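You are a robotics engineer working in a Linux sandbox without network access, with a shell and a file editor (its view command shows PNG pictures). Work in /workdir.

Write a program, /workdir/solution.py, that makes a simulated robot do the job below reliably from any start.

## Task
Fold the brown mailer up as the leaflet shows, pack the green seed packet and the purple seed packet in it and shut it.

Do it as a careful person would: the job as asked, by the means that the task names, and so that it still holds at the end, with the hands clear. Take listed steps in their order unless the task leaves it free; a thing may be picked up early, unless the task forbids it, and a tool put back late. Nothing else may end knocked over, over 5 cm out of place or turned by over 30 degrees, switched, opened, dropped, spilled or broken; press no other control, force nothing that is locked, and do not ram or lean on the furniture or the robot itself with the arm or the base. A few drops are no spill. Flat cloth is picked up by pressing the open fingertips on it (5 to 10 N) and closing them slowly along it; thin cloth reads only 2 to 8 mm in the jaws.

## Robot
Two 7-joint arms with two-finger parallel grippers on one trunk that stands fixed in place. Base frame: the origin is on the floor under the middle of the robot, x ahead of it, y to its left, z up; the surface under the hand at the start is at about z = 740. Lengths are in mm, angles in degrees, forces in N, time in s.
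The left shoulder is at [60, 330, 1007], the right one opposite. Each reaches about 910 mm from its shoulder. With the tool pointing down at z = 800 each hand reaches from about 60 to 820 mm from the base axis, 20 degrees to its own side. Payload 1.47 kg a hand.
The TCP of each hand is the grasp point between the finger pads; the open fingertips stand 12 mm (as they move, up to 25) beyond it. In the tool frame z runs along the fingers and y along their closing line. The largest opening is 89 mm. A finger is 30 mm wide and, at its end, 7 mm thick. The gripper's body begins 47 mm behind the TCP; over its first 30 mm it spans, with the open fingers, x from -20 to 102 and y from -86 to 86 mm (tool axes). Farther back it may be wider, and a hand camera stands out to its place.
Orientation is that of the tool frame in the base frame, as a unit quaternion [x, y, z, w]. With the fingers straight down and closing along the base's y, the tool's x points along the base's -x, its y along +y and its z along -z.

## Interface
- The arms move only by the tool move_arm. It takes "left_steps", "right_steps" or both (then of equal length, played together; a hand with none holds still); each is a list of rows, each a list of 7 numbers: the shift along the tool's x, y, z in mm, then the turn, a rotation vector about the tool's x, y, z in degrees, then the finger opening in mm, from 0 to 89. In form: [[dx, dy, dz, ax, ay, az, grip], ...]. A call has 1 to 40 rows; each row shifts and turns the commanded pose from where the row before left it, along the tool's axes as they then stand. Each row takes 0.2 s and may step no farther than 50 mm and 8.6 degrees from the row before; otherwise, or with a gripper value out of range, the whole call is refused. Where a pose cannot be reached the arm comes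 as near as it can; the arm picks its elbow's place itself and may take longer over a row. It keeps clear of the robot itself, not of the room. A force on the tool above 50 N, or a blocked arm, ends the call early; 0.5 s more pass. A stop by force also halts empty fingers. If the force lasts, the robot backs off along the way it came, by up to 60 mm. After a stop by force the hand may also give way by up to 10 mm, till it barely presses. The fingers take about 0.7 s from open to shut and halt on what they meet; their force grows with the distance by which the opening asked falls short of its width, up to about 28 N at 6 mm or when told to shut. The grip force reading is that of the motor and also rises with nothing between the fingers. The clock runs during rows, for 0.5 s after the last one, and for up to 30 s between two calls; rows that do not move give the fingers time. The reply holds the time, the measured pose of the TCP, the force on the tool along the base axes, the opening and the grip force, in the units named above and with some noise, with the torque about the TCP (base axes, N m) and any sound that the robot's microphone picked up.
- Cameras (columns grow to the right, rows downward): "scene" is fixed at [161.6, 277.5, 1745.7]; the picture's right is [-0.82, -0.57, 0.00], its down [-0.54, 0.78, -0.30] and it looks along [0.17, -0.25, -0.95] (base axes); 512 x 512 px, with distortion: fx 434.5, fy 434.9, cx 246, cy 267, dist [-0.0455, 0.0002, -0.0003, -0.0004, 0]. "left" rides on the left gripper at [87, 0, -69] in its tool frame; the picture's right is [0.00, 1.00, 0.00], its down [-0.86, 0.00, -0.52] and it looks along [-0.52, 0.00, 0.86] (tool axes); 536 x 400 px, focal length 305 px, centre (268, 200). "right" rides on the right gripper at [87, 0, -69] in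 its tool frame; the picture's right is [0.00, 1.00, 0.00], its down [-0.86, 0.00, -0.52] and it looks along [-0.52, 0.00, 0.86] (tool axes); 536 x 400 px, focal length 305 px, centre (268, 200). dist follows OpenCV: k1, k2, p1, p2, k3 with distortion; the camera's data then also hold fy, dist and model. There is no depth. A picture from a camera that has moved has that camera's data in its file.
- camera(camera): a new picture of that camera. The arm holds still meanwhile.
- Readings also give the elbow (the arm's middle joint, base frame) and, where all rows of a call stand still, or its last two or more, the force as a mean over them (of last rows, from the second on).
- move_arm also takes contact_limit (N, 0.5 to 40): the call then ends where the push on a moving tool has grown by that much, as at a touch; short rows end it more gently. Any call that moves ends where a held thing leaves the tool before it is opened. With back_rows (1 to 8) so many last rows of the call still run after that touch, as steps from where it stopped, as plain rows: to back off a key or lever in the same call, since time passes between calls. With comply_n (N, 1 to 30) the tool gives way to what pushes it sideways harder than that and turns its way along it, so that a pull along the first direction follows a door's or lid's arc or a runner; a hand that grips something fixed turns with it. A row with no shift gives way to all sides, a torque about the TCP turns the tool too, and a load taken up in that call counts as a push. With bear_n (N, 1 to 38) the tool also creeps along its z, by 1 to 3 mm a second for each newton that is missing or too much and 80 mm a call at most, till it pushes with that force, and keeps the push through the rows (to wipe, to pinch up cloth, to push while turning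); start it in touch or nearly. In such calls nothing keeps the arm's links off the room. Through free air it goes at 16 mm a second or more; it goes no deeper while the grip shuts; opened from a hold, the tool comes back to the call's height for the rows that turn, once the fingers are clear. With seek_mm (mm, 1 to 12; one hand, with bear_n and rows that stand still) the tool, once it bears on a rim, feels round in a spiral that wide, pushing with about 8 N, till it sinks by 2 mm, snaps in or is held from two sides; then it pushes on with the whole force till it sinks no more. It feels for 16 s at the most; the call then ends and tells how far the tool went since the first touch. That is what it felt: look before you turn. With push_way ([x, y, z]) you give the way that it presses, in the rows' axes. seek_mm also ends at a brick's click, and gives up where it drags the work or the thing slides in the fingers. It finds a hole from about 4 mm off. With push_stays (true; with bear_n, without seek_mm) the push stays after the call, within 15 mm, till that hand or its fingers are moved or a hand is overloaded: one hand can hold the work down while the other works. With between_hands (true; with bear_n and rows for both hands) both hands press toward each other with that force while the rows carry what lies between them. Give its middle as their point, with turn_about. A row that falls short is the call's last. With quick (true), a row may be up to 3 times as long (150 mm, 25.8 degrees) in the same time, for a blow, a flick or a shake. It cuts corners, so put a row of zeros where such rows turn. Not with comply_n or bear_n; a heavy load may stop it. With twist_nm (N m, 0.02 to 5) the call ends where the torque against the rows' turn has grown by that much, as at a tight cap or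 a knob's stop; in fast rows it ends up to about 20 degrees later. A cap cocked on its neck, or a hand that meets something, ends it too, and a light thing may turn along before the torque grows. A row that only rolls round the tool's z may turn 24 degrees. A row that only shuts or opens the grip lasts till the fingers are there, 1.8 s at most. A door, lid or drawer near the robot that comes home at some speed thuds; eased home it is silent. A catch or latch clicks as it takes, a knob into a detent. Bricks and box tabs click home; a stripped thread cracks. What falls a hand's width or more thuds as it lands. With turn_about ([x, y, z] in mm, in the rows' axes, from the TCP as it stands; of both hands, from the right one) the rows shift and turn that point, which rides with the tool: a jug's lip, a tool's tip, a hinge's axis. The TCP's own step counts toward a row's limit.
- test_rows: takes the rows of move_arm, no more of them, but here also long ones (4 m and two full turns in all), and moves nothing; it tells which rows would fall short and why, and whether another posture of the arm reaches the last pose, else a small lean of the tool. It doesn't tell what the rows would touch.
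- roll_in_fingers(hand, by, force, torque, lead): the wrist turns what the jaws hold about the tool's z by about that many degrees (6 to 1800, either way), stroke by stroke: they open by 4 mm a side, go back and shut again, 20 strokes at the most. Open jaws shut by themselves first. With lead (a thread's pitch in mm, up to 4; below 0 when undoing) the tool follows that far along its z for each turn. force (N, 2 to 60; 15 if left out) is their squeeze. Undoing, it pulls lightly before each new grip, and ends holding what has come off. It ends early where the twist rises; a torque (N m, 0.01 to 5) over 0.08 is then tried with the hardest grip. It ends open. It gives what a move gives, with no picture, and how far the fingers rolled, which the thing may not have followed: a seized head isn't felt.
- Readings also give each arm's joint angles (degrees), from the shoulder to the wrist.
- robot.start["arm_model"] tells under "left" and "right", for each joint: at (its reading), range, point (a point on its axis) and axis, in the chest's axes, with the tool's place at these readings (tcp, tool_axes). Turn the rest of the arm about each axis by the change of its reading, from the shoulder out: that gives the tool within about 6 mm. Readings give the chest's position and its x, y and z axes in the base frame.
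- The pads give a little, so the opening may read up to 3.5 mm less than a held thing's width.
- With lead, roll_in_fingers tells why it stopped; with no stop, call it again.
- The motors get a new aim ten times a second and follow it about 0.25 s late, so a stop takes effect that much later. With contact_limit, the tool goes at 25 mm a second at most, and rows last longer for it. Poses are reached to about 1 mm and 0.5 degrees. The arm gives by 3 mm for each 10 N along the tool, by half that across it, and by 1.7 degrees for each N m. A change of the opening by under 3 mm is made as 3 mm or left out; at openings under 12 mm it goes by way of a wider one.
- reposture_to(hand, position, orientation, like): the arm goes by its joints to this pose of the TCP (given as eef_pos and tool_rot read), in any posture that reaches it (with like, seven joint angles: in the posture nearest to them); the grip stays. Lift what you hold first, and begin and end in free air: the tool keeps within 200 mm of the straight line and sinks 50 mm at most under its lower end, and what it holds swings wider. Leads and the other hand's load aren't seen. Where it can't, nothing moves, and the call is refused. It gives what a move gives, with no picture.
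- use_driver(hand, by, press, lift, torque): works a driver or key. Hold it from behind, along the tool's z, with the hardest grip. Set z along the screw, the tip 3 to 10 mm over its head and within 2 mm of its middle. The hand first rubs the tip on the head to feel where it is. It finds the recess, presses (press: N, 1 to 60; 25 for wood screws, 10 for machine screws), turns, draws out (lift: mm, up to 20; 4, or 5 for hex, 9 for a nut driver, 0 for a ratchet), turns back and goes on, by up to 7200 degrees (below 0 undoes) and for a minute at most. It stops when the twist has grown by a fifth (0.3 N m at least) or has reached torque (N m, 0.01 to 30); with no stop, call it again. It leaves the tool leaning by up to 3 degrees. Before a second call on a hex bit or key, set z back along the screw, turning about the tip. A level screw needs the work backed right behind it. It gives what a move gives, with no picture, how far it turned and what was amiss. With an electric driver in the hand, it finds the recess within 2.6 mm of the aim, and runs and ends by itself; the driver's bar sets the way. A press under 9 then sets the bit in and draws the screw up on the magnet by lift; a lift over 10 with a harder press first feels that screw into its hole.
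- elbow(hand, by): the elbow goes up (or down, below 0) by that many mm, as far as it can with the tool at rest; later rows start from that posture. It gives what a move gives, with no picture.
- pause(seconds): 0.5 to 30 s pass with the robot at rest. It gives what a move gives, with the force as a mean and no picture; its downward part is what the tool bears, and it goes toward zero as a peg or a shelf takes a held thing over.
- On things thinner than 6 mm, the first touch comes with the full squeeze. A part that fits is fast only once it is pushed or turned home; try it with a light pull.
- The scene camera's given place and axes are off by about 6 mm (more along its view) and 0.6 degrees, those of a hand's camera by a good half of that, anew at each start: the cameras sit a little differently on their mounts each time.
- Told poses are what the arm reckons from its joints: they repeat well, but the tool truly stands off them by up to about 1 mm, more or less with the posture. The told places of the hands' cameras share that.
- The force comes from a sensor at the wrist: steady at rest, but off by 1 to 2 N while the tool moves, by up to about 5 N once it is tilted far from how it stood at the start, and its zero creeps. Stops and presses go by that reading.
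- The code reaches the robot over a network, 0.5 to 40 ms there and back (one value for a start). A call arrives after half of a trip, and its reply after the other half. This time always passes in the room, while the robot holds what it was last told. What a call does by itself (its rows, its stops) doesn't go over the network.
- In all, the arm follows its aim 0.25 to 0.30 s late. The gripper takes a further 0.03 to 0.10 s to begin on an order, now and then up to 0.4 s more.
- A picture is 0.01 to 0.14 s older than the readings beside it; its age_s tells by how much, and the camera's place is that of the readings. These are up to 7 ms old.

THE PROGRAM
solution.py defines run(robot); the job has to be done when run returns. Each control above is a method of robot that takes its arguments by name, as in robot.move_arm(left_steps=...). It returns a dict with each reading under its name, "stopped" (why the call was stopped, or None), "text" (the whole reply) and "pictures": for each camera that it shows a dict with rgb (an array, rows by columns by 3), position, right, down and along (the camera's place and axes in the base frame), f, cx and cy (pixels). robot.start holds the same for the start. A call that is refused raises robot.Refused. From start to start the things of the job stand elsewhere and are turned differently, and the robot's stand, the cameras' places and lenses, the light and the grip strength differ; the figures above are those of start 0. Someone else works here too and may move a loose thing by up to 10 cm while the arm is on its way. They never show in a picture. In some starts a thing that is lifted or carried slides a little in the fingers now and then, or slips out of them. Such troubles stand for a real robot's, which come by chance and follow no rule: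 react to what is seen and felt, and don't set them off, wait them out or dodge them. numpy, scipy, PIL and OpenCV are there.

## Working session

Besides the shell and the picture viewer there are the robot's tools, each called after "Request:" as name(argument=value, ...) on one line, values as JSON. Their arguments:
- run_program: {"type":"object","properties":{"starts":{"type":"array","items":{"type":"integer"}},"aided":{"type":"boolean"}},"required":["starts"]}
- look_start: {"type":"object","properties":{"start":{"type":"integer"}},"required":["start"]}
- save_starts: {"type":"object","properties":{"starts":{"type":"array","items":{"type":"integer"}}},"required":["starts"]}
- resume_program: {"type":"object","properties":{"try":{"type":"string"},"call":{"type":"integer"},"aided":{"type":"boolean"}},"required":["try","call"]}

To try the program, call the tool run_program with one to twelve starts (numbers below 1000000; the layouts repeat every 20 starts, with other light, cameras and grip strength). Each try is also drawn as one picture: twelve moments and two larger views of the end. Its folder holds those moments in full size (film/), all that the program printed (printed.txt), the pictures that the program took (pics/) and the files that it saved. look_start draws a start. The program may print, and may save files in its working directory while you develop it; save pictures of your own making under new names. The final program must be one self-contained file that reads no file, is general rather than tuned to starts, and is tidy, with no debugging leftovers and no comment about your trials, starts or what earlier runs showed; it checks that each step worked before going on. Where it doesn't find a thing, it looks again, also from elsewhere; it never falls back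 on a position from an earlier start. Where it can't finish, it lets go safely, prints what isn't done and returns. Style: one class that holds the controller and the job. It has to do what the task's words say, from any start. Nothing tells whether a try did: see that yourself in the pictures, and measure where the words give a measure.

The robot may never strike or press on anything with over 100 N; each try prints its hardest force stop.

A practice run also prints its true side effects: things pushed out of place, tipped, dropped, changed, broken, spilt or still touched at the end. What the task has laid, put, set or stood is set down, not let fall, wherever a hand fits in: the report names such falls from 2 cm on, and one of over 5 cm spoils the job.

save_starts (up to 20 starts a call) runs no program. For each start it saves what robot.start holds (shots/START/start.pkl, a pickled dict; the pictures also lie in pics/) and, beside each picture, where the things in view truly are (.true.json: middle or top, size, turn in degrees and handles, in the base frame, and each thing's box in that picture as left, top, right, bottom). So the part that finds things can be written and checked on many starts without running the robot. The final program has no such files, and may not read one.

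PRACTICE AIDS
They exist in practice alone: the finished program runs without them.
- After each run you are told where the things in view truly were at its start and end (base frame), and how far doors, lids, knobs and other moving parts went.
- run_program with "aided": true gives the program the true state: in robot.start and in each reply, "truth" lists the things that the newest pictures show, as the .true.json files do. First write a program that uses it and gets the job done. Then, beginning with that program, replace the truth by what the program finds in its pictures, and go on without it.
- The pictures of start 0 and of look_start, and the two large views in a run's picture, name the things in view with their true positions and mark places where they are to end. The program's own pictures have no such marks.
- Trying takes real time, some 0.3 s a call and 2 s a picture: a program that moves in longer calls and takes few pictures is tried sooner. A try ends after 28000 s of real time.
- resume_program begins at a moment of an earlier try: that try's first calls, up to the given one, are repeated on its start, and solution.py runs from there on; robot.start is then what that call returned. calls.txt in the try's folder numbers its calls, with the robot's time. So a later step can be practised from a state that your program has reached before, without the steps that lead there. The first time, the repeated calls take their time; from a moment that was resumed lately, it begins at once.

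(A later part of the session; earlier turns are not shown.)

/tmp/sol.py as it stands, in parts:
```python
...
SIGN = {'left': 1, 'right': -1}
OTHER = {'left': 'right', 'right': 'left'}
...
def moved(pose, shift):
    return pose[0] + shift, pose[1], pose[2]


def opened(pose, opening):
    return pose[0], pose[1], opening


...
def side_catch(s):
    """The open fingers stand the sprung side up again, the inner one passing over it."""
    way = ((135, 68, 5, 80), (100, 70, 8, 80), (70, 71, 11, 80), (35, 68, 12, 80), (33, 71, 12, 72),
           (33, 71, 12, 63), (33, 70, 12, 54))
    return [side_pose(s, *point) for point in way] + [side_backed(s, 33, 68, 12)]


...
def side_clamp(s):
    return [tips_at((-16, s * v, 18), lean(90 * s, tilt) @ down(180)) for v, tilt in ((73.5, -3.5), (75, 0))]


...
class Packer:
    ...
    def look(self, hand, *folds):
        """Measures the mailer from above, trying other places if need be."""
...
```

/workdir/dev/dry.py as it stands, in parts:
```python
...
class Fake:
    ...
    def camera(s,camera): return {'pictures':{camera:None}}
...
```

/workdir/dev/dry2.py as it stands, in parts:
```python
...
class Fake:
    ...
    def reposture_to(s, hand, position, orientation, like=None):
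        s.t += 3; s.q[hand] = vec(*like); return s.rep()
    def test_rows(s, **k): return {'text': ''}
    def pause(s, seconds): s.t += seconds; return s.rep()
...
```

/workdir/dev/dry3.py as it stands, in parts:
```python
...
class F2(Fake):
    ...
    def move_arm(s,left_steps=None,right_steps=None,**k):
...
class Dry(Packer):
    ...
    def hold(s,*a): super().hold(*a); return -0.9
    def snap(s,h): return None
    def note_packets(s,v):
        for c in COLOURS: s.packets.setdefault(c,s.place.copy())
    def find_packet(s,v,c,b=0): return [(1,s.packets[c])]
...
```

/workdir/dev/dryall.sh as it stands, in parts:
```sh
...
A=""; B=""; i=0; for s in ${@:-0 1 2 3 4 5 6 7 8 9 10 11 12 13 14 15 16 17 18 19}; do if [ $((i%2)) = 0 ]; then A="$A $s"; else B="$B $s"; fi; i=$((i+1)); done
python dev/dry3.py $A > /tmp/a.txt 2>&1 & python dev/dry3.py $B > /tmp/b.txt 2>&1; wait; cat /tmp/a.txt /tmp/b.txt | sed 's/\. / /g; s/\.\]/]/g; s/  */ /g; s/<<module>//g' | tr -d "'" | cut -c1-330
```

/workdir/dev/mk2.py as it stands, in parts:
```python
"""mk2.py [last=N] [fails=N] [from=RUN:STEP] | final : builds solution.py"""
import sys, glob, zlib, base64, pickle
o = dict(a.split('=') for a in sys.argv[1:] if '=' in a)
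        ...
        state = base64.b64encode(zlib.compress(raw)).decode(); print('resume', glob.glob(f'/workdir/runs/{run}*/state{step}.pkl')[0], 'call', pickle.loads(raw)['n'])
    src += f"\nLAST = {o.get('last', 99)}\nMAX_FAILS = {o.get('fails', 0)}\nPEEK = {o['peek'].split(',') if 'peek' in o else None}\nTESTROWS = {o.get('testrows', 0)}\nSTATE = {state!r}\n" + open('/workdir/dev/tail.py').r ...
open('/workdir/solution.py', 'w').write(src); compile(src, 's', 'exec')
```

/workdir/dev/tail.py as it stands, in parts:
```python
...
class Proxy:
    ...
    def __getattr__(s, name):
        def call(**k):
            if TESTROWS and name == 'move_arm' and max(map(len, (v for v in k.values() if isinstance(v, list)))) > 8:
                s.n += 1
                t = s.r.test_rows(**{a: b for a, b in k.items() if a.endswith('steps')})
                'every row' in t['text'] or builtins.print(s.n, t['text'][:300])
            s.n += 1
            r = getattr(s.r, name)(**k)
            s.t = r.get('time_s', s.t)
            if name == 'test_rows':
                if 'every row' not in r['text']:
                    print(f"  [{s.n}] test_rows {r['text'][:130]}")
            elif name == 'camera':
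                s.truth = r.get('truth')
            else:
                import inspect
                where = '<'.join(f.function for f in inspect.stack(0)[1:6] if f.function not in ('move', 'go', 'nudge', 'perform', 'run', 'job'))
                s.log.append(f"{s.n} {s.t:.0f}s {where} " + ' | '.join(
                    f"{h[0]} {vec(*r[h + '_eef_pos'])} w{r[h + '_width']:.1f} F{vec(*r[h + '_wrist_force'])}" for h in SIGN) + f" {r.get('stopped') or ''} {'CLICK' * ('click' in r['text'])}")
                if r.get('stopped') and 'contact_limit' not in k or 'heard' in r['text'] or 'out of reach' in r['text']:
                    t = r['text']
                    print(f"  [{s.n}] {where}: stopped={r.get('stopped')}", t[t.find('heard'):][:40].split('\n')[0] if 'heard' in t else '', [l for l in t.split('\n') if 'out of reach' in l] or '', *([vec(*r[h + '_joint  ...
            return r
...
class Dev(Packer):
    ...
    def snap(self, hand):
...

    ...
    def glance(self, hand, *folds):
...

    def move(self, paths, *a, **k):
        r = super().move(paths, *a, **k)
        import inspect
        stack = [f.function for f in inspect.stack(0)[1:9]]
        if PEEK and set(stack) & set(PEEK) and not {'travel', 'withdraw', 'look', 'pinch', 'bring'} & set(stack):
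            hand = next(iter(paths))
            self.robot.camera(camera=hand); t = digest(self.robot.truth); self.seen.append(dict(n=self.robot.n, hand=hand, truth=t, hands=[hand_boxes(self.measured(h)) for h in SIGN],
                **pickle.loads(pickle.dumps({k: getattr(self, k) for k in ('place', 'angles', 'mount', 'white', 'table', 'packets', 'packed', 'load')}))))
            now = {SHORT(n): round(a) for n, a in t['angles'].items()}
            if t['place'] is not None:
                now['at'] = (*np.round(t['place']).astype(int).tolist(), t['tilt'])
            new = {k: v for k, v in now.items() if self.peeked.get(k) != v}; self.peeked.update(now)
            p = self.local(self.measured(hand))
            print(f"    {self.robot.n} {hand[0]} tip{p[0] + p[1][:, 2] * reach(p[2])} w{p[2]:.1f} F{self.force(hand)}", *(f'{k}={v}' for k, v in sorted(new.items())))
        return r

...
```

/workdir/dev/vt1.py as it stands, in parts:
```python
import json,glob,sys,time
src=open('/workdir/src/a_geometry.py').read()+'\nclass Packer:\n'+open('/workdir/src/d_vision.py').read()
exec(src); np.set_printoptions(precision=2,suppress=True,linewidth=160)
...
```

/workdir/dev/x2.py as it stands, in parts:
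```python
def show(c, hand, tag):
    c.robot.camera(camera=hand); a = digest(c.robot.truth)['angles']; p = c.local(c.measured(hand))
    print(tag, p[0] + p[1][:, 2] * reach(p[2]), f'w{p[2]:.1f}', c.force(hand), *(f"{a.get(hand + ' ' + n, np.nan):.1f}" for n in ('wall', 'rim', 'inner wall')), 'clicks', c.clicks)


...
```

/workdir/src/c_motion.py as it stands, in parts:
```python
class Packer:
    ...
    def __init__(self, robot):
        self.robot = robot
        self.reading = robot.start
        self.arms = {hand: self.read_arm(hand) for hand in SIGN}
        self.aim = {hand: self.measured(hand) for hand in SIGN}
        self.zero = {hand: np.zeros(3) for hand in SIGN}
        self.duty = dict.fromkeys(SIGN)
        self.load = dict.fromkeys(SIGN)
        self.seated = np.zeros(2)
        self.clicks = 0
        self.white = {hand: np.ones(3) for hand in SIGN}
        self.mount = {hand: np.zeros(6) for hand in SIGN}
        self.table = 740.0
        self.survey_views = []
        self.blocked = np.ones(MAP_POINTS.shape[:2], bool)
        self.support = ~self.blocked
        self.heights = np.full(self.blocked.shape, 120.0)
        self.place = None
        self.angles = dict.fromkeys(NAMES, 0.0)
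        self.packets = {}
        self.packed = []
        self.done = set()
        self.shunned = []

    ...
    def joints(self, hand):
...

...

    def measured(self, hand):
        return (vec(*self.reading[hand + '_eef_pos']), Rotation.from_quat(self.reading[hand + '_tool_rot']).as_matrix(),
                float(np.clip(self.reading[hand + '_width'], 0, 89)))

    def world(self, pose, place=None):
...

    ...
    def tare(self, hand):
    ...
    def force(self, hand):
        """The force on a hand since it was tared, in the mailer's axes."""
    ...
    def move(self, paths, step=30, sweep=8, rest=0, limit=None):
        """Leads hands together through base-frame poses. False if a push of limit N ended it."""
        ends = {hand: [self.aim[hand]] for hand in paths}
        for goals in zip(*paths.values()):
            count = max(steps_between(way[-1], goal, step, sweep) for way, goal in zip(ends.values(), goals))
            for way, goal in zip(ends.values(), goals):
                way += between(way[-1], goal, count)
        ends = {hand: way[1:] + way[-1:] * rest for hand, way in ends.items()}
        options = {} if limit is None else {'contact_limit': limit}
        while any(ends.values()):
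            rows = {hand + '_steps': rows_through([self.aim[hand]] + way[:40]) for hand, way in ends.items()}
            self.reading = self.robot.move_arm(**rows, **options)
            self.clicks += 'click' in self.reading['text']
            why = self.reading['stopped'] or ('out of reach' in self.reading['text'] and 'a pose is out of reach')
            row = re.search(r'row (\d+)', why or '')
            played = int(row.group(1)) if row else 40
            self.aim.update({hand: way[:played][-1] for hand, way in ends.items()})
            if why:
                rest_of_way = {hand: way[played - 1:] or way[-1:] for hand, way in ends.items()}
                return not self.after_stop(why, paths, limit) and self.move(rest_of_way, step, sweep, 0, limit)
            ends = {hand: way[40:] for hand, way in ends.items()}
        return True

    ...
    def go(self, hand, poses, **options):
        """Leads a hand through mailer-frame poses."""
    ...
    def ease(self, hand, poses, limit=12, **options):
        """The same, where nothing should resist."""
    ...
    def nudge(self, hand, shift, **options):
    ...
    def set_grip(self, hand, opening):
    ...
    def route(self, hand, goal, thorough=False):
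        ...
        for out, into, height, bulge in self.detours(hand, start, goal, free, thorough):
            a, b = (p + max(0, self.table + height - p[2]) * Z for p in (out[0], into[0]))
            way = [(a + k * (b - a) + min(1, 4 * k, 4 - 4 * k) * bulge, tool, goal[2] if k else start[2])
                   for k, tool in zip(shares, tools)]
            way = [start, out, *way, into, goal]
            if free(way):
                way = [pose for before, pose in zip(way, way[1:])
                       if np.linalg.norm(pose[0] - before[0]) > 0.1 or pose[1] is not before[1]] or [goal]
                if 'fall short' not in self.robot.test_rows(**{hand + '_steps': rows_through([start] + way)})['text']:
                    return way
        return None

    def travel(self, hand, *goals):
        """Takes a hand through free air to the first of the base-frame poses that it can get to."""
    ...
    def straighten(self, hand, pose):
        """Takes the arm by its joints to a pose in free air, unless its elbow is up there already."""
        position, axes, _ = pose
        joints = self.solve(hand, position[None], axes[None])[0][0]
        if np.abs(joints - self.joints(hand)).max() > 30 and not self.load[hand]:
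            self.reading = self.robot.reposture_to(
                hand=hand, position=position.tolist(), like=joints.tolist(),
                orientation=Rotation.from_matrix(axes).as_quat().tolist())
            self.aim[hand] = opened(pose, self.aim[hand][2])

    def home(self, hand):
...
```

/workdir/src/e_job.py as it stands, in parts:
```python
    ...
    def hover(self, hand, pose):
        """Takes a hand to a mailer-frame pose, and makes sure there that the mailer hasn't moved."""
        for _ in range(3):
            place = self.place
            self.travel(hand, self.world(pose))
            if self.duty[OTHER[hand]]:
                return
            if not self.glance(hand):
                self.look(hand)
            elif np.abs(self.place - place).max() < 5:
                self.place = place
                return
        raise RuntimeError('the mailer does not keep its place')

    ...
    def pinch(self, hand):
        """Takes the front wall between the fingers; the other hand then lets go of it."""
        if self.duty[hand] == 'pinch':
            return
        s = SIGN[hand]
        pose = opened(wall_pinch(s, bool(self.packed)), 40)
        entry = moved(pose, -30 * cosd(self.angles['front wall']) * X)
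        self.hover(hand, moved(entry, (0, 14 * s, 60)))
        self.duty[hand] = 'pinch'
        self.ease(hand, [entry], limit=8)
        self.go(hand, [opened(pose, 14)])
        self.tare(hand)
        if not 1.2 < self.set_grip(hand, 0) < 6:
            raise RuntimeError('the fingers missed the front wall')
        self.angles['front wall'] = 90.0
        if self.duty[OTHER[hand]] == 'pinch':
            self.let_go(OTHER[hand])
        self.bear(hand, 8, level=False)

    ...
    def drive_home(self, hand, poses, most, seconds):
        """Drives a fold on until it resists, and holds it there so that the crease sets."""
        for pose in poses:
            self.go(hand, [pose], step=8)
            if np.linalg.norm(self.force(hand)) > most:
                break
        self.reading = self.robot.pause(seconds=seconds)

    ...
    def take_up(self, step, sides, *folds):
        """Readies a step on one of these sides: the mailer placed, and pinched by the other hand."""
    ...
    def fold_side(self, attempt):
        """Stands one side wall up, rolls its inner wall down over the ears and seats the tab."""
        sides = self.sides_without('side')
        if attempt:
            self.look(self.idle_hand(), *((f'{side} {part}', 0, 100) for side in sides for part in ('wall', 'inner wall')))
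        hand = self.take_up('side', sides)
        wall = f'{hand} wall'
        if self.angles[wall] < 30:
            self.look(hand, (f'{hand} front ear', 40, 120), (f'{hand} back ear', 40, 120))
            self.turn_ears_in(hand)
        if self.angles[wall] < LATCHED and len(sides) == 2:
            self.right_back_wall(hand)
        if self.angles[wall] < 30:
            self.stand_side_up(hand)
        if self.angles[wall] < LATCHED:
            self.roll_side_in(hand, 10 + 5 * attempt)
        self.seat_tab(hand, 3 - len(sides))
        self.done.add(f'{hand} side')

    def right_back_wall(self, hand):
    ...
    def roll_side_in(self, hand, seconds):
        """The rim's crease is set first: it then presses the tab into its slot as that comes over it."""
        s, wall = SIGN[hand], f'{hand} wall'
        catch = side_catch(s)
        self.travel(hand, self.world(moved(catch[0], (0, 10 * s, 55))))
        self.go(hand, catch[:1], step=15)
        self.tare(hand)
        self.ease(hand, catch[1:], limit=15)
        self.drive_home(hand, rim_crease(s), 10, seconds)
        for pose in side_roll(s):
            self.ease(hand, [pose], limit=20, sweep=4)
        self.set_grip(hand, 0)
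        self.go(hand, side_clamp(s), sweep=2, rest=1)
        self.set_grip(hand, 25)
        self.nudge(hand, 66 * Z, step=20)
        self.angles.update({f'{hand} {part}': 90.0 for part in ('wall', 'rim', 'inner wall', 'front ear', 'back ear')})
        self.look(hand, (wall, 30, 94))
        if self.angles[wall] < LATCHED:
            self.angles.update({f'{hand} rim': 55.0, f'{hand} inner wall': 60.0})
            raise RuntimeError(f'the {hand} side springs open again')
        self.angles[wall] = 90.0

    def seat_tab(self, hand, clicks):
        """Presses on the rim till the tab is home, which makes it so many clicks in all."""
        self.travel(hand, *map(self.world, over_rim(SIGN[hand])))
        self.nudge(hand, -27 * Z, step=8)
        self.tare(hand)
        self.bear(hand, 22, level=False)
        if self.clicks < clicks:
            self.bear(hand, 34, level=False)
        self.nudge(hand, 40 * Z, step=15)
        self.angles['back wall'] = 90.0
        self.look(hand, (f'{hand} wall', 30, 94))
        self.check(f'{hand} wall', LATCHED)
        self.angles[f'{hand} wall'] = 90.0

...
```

```bash
cd /workdir; cat > dev/sub.py <<'E'
def sub(p, *pairs):
    p='/workdir/'+p; s=open(p).read()
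    for a,b in pairs:
        assert a in s, (p,a)
        s=s.replace(a,b)
    open(p,'w').write(s)
E
python - <<'E'
exec(open('/workdir/dev/sub.py').read())
sub('src/c_motion.py',
("        self.clicks = 0\n","        self.clicked = False\n"),
('''    def measured(self, hand):''','''    def call(self, control, **arguments):
        """Calls a control of the robot, and keeps its readings and what it has heard."""
        reply = getattr(self.robot, control)(**arguments)
        self.clicked |= 'click' in reply['text']
        if 'left_eef_pos' in reply:
            self.reading = reply
        return reply

    def measured(self, hand):'''),
('''            self.reading = self.robot.move_arm(**rows, **options)
            self.clicks += 'click' in self.reading['text']
''','''            self.call('move_arm', **rows, **options)
'''),
("self.robot.test_rows(**{","self.call('test_rows', **{"),
('''            self.reading = self.robot.reposture_to(
                hand=hand, position=position.tolist(), like=joints.tolist(),
                orientation=Rotation.from_matrix(axes).as_quat().tolist())
''','''            self.call('reposture_to', hand=hand, position=position.tolist(), like=joints.tolist(),
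                      orientation=Rotation.from_matrix(axes).as_quat().tolist())
'''))
sub('src/d_vision.py',("self.robot.camera(camera=hand)","self.call('camera', camera=hand)"))
sub('src/e_job.py',
("self.reading = self.robot.pause(seconds=seconds)","self.call('pause', seconds=seconds)"),
('''        for _ in range(3):
            place = self.place
            self.travel(hand, self.world(pose))
            if self.duty[OTHER[hand]]:
                return
            if not self.glance(hand):
                self.look(hand)
            elif np.abs(self.place - place).max() < 5:
''','''        confirmed = False
        for _ in range(4):
            place = self.place
            self.travel(hand, self.world(pose))
            if self.duty[OTHER[hand]] or confirmed:
                return
            if not self.glance(hand):
                self.look(hand)
                confirmed = np.abs(self.place - place).max() < 5
            elif np.abs(self.place - place).max() < 5:
'''),
('''        hand = self.take_up('side', sides)
        wall = f'{hand} wall'
''','''        begun = [side for side in sides if self.angles[f'{side} wall'] > 30]
        hand = self.take_up('side', begun or sides)
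        s, wall = SIGN[hand], f'{hand} wall'
'''),
('''            self.roll_side_in(hand, 10 + 5 * attempt)
        self.seat_tab(hand, 3 - len(sides))
        self.done.add(f'{hand} side')
''','''            self.clicked = False
            self.roll_side_in(hand, 10 + 5 * attempt)
        else:
            astride = opened(side_clamp(s)[0], 30)
            self.travel(hand, self.world(moved(astride, 66 * Z)))
            self.tare(hand)
            self.ease(hand, [astride])
        self.drag_tab_down(hand)
        self.seat_tab(hand)
        if not self.clicked and attempt < 3:
            raise RuntimeError(f'the {hand} tab has not clicked home')
        self.done.add(f'{hand} side')
'''),
('''        s, wall = SIGN[hand], f'{hand} wall'
        catch = side_catch(s)
''','''        s = SIGN[hand]
        catch = side_catch(s)
'''),
('''        self.set_grip(hand, 0)
        self.go(hand, side_clamp(s), sweep=2, rest=1)
        self.set_grip(hand, 25)
''','''
    def drag_tab_down(self, hand):
        """Clamped against the ears, the inner wall has its tab over the slot; the pads drag it in."""
        wall = f'{hand} wall'
        self.set_grip(hand, 0)
        self.go(hand, side_clamp(SIGN[hand]), sweep=2, rest=1)
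        top = self.measured(hand)[0][2]
        for _ in range(12):
            push = self.force(hand)
            if top - self.measured(hand)[0][2] > 3 or np.linalg.norm(push) > 40:
                break
            self.nudge(hand, 0.1 * push * (1, 1, 0) - np.clip(0.25 * (42 - push[2]), 1, 3) * Z)
        self.move({hand: [opened(self.measured(hand), 0)]})
        self.set_grip(hand, 25)
'''),
('''    def seat_tab(self, hand, clicks):
        """Presses on the rim till the tab is home, which makes it so many clicks in all."""''','''    def seat_tab(self, hand):
        """Presses on the rim, so that the tab goes all the way home."""'''),
("        if self.clicks < clicks:\n","        if not self.clicked:\n"))
sub('dev/tail.py',("'clicks', ",""))
sub('dev/x2.py',("c.clicks","c.clicked"))
sub('dev/dry3.py',("    def snap(s,h): return None\n","    def snap(s,h): return None\n    def seat_tab(s,h): super().seat_tab(h); s.clicked=True\n"))
E
python dev/mk2.py from=056_start112:5 last=6 fails=1
```

```text
resume /workdir/runs/056_start112/state5.pkl call 344
```

Request:
resume_program(try="056_start112", call=344, aided=true)

```text
start 112: the program ran to its end; ended at 829 s after 177 calls; force stops 0; side effects: seed box front is still touched; picture: runs/058_start112/film.png
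truly, at the start (base frame, mm): brown mailer middle [486.0, 199.0, 741.0], turned -120.0 degrees; seed packet middle [462.0, -54.0, 749.0], turned 60.0 degrees; brown mailer inside top [489.0, 197.0, 743.0], turned -120.0 degrees; seed packet middle [583.0, -117.0, 749.0], turned 165.0 degrees; divider middle [495.0, 461.0, 789.0], turned 0.0 degrees; brown mailer left front ear middle [467.0, 322.0, 741.0], turned to -0.0 degrees (shut 90.0, open 0.0); short slat middle [495.0, 495.0, 770.0], turned 0.0 degrees; brown mailer left outer wall middle [541.0, 293.0, 741.0], turned to -0.0 degrees (shut 90.0, open 0.0); brown mailer left wall top middle [558.0, 322.0, 741.0], turned to -0.0 degrees (shut 90.0, open 0.0); brown mailer left inner wall middle [574.0, 351.0, 741.0], turned to -0.0 degrees (shut 90.0, open 0.0); brown mailer front wall middle [417.0, 239.0, 741.0], turned to 0.0 degrees (shut 90.0, open 0.0); short slat middle [495.0, 529.0, 770.0], turned 0.0 degrees; drive brush middle [536.0, -223.0, 769.0], turned -90.0 degrees; short slat holder middle [495.0, 529.0, 750.0], turned -90.0 degrees; short slat middle [495.0, 563.0, 770.0], turned 0.0 degrees; brown mailer left back ear middle [602.0, 243.0, 741.0], turned to 0.0 degrees (shut 90.0, open 0.0)
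truly, at the end (base frame, mm): brown mailer middle [433.0, 222.0, 742.0], turned -100.0 degrees; seed packet middle [462.0, -54.0, 749.0], turned 60.0 degrees; brown mailer inside top [437.0, 221.0, 743.0], turned -100.0 degrees; seed packet middle [583.0, -117.0, 749.0], turned 165.0 degrees; brown mailer front wall middle [384.0, 231.0, 772.0], turned to 89.4 degrees (shut 90.0, open 0.0); brown mailer left inner wall middle [445.0, 292.0, 772.0], turned to 86.2 degrees (shut 90.0, open 0.0); brown mailer left wall top middle [446.0, 296.0, 802.0], turned to 93.1 degrees (shut 90.0, open 0.0); brown mailer left outer wall middle [447.0, 299.0, 772.0], turned to 89.5 degrees (shut 90.0, open 0.0); brown mailer left back ear middle [474.0, 291.0, 771.0], turned to 89.4 degrees (shut 90.0, open 0.0); brown mailer back wall middle [481.0, 213.0, 772.0], turned to 89.5 degrees (shut 90.0, open 0.0); brown mailer left lid wing middle [496.0, 301.0, 850.0], turned to 1.1 degrees (shut 90.0, open 0.0); brown mailer lid middle [481.0, 213.0, 850.0], turned to 1.0 degrees (shut 90.0, open 0.0); brown mailer right wall top middle [420.0, 148.0, 802.0], turned to 93.8 degrees (shut 90.0, open 0.0); brown mailer right outer wall middle [419.0, 145.0, 772.0], turned to 89.6 degrees (shut 90.0, open 0.0); brown mailer tuck flap middle [481.0, 213.0, 924.0], turned to 0.0 degrees (shut 90.0, open 0.0); brown mailer right back ear middle [447.0, 143.0, 771.0], turned to 89.4 degrees (shut 90.0, open 0.0)
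truly, parts that move: brown mailer left front ear turns from 90 (shut) to 0 (open) degrees: -0 at the start, -35.1 to 163.9 on the way, 89.4 at the end; brown mailer left outer wall turns from 90 (shut) to 0 (open) degrees: -0 at the start, -0 to 90.6 on the way, 89.5 at the end; brown mailer left wall top turns from 90 (shut) to 0 (open) degrees: -0 at the start, -0 to 99.4 on the way, 93.1 at the end; brown mailer left inner wall turns from 90 (shut) to 0 (open) degrees: -0 at the start, -0 to 110 on the way, 86.2 at the end; brown mailer front wall turns from 90 (shut) to 0 (open) degrees: 0 at the start, 0 to 148.6 on the way, 89.4 at the end; brown mailer left back ear turns from 90 (shut) to 0 (open) degrees: 0 at the start, -25 to 158.1 on the way, 89.4 at the end; brown mailer right inner wall turns from 90 (shut) to 0 (open) degrees: -0 at the start, -0 to 101.6 on the way, 85.5 at the end; brown mailer right wall top turns from 90 (shut) to 0 (open) degrees: -0 at the start, -0.7 to 99.5 on the way, 93.8 at the end
```

```bash
cd /workdir; cut -c1-200 runs/058_start112/notes.txt; grep -n "drag_tab" runs/058_start112/log.txt | cut -c1-200; python dev/mk2.py fails=4
```

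```text
== 5 fold the first side call 344 t=0 cpu=1
  [344] bring [431.2 203.   -0.1] -> [490. 250.  40.] by ['right']
  [357] l sees q=0.95 at [490.1 249.3  39.9] err [ 0.1 -0.7 -0.1] 
  [360] l sees q=0.95 at [490.  249.5  39.9] err [ 0.  -0.5 -0.1] 
  [363] l sees q=0.94 at [490.5 249.7  39.9] err [ 0.5 -0.3 -0.1] LFE=96/96 LBE=92/92
  [380] l sees q=0.86 at [490.6 249.   40. ] err [ 0.6 -1.  -0. ] 
  [406] call: stopped=None heard: click 
  [416] l sees q=0.93 at [490.9 250.   40.1] err [-0.1  0.   0.1] 
  [427] l sees q=0.93 at [490.9 250.1  40.1] err [-0.1  0.1  0.1] 
== 6 fold the second side call 428 t=676 cpu=7
  [428] bring [490.9 250.1  40.1] -> [430. 220. -10.] by ['right']
  [436] l sees q=0.92 at [430.1 221.5 -10.1] err [ 0.1 -0.5 -0.1] 
  [449] r sees q=0.94 at [431.6 222.4 -10.3] err [-0.4  0.4 -0.3] 
  [452] r sees q=0.95 at [431.9 222.5 -10.3] err [-0.1  0.5 -0.3] RFE=98/96 RBE=94/93
  [464] r sees q=0.84 at [432.6 222.3 -10. ] err [ 0.6  0.3 -0. ] 
  [484] call<ease: stopped=stopped in row 1 (right hand): the held thing left the tool; the commanded pose is now the measured one heard: click 
  [485] call<after_stop: stopped=stopped in row 1 (right hand): the held thing left the tool; the commanded pose is now the measured one  
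  [508] r sees q=0.91 at [433.5 222.3 -10.1] err [ 0.5  0.3 -0.1] 
  [520] r sees q=0.93 at [434.  222.5 -10.1] err [ 1.   0.5 -0.1] 
45:401 643s call<set_grip<drag_tab_down l [430.9 296.5 787.1] w10.8 F[-5.9  2.7 11.3] | r [482.4 184.  791.2] w2.8 F[ 0.9 -0.1  8.7]  
46:402 644s call<drag_tab_down l [430.7 296.9 787. ] w9.2 F[-2.5 -0.6 12.2] | r [482.4 184.  791.2] w2.8 F[ 0.7 -0.2  8.8]  
53:409 649s call<drag_tab_down<fold_side l [430.7 297.1 781.9] w9.2 F[ 0.6 -1.3  0.8] | r [482.6 183.9 791.2] w2.8 F[ 0.8 -0.6  8.9]  
54:410 651s call<set_grip<drag_tab_down l [430.6 297.1 782. ] w25.2 F[ 0.2 -0.3  0.3] | r [482.6 183.9 791.2] w2.8 F[ 0.6 -1.   9.4]  
58:415 663s call<straighten<travel<look<drag_tab_down l [452.5 278.7 978.2] w0.0 F[ 0.4 -0.5  0.2] | r [482.5 183.9 791.2] w2.8 F[ 1.  -0.7  9.3]  
115:488 790s call<set_grip<drag_tab_down l [393.  276.6 790.7] w3.2 F[2.  1.5 7.3] | r [403.9 152.9 784.3] w10.4 F[-1.5 -4.5  1.8]  
116:489 791s call<drag_tab_down l [393.  276.6 790.6] w2.8 F[0.2 2.1 8.5] | r [403.8 152.  783.9] w9.6 F[ 0.7 -0.3  2.5]  
129:502 800s call<drag_tab_down<fold_side l [393.3 276.7 790.6] w2.8 F[0.7 2.  7.8] | r [403.9 152.  781.4] w9.6 F[ 0.3 -0.3  0.6]  
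130:503 802s call<set_grip<drag_tab_down l [393.1 276.2 790.6] w2.8 F[0.5 1.  9.1] | r [404.1 152.7 781.4] w25.2 F[ 0.3 -0.2 -0.6]  
133:507 812s call<straighten<travel<look<drag_tab_down l [392.8 275.8 790.6] w2.8 F[0.  0.8 8.1] | r [369.9 147.  967.1] w0.0 F[ 0.1 -0.7 -0.7]  
```

```bash
cd /workdir; sed -i "s/inspect.stack(0)\[1:6\] if f.function not in ('move',/inspect.stack(0)[1:8] if f.function not in ('call', 'move',/" dev/tail.py; python dev/mk2.py fails=4
```

```text
(no output)
```

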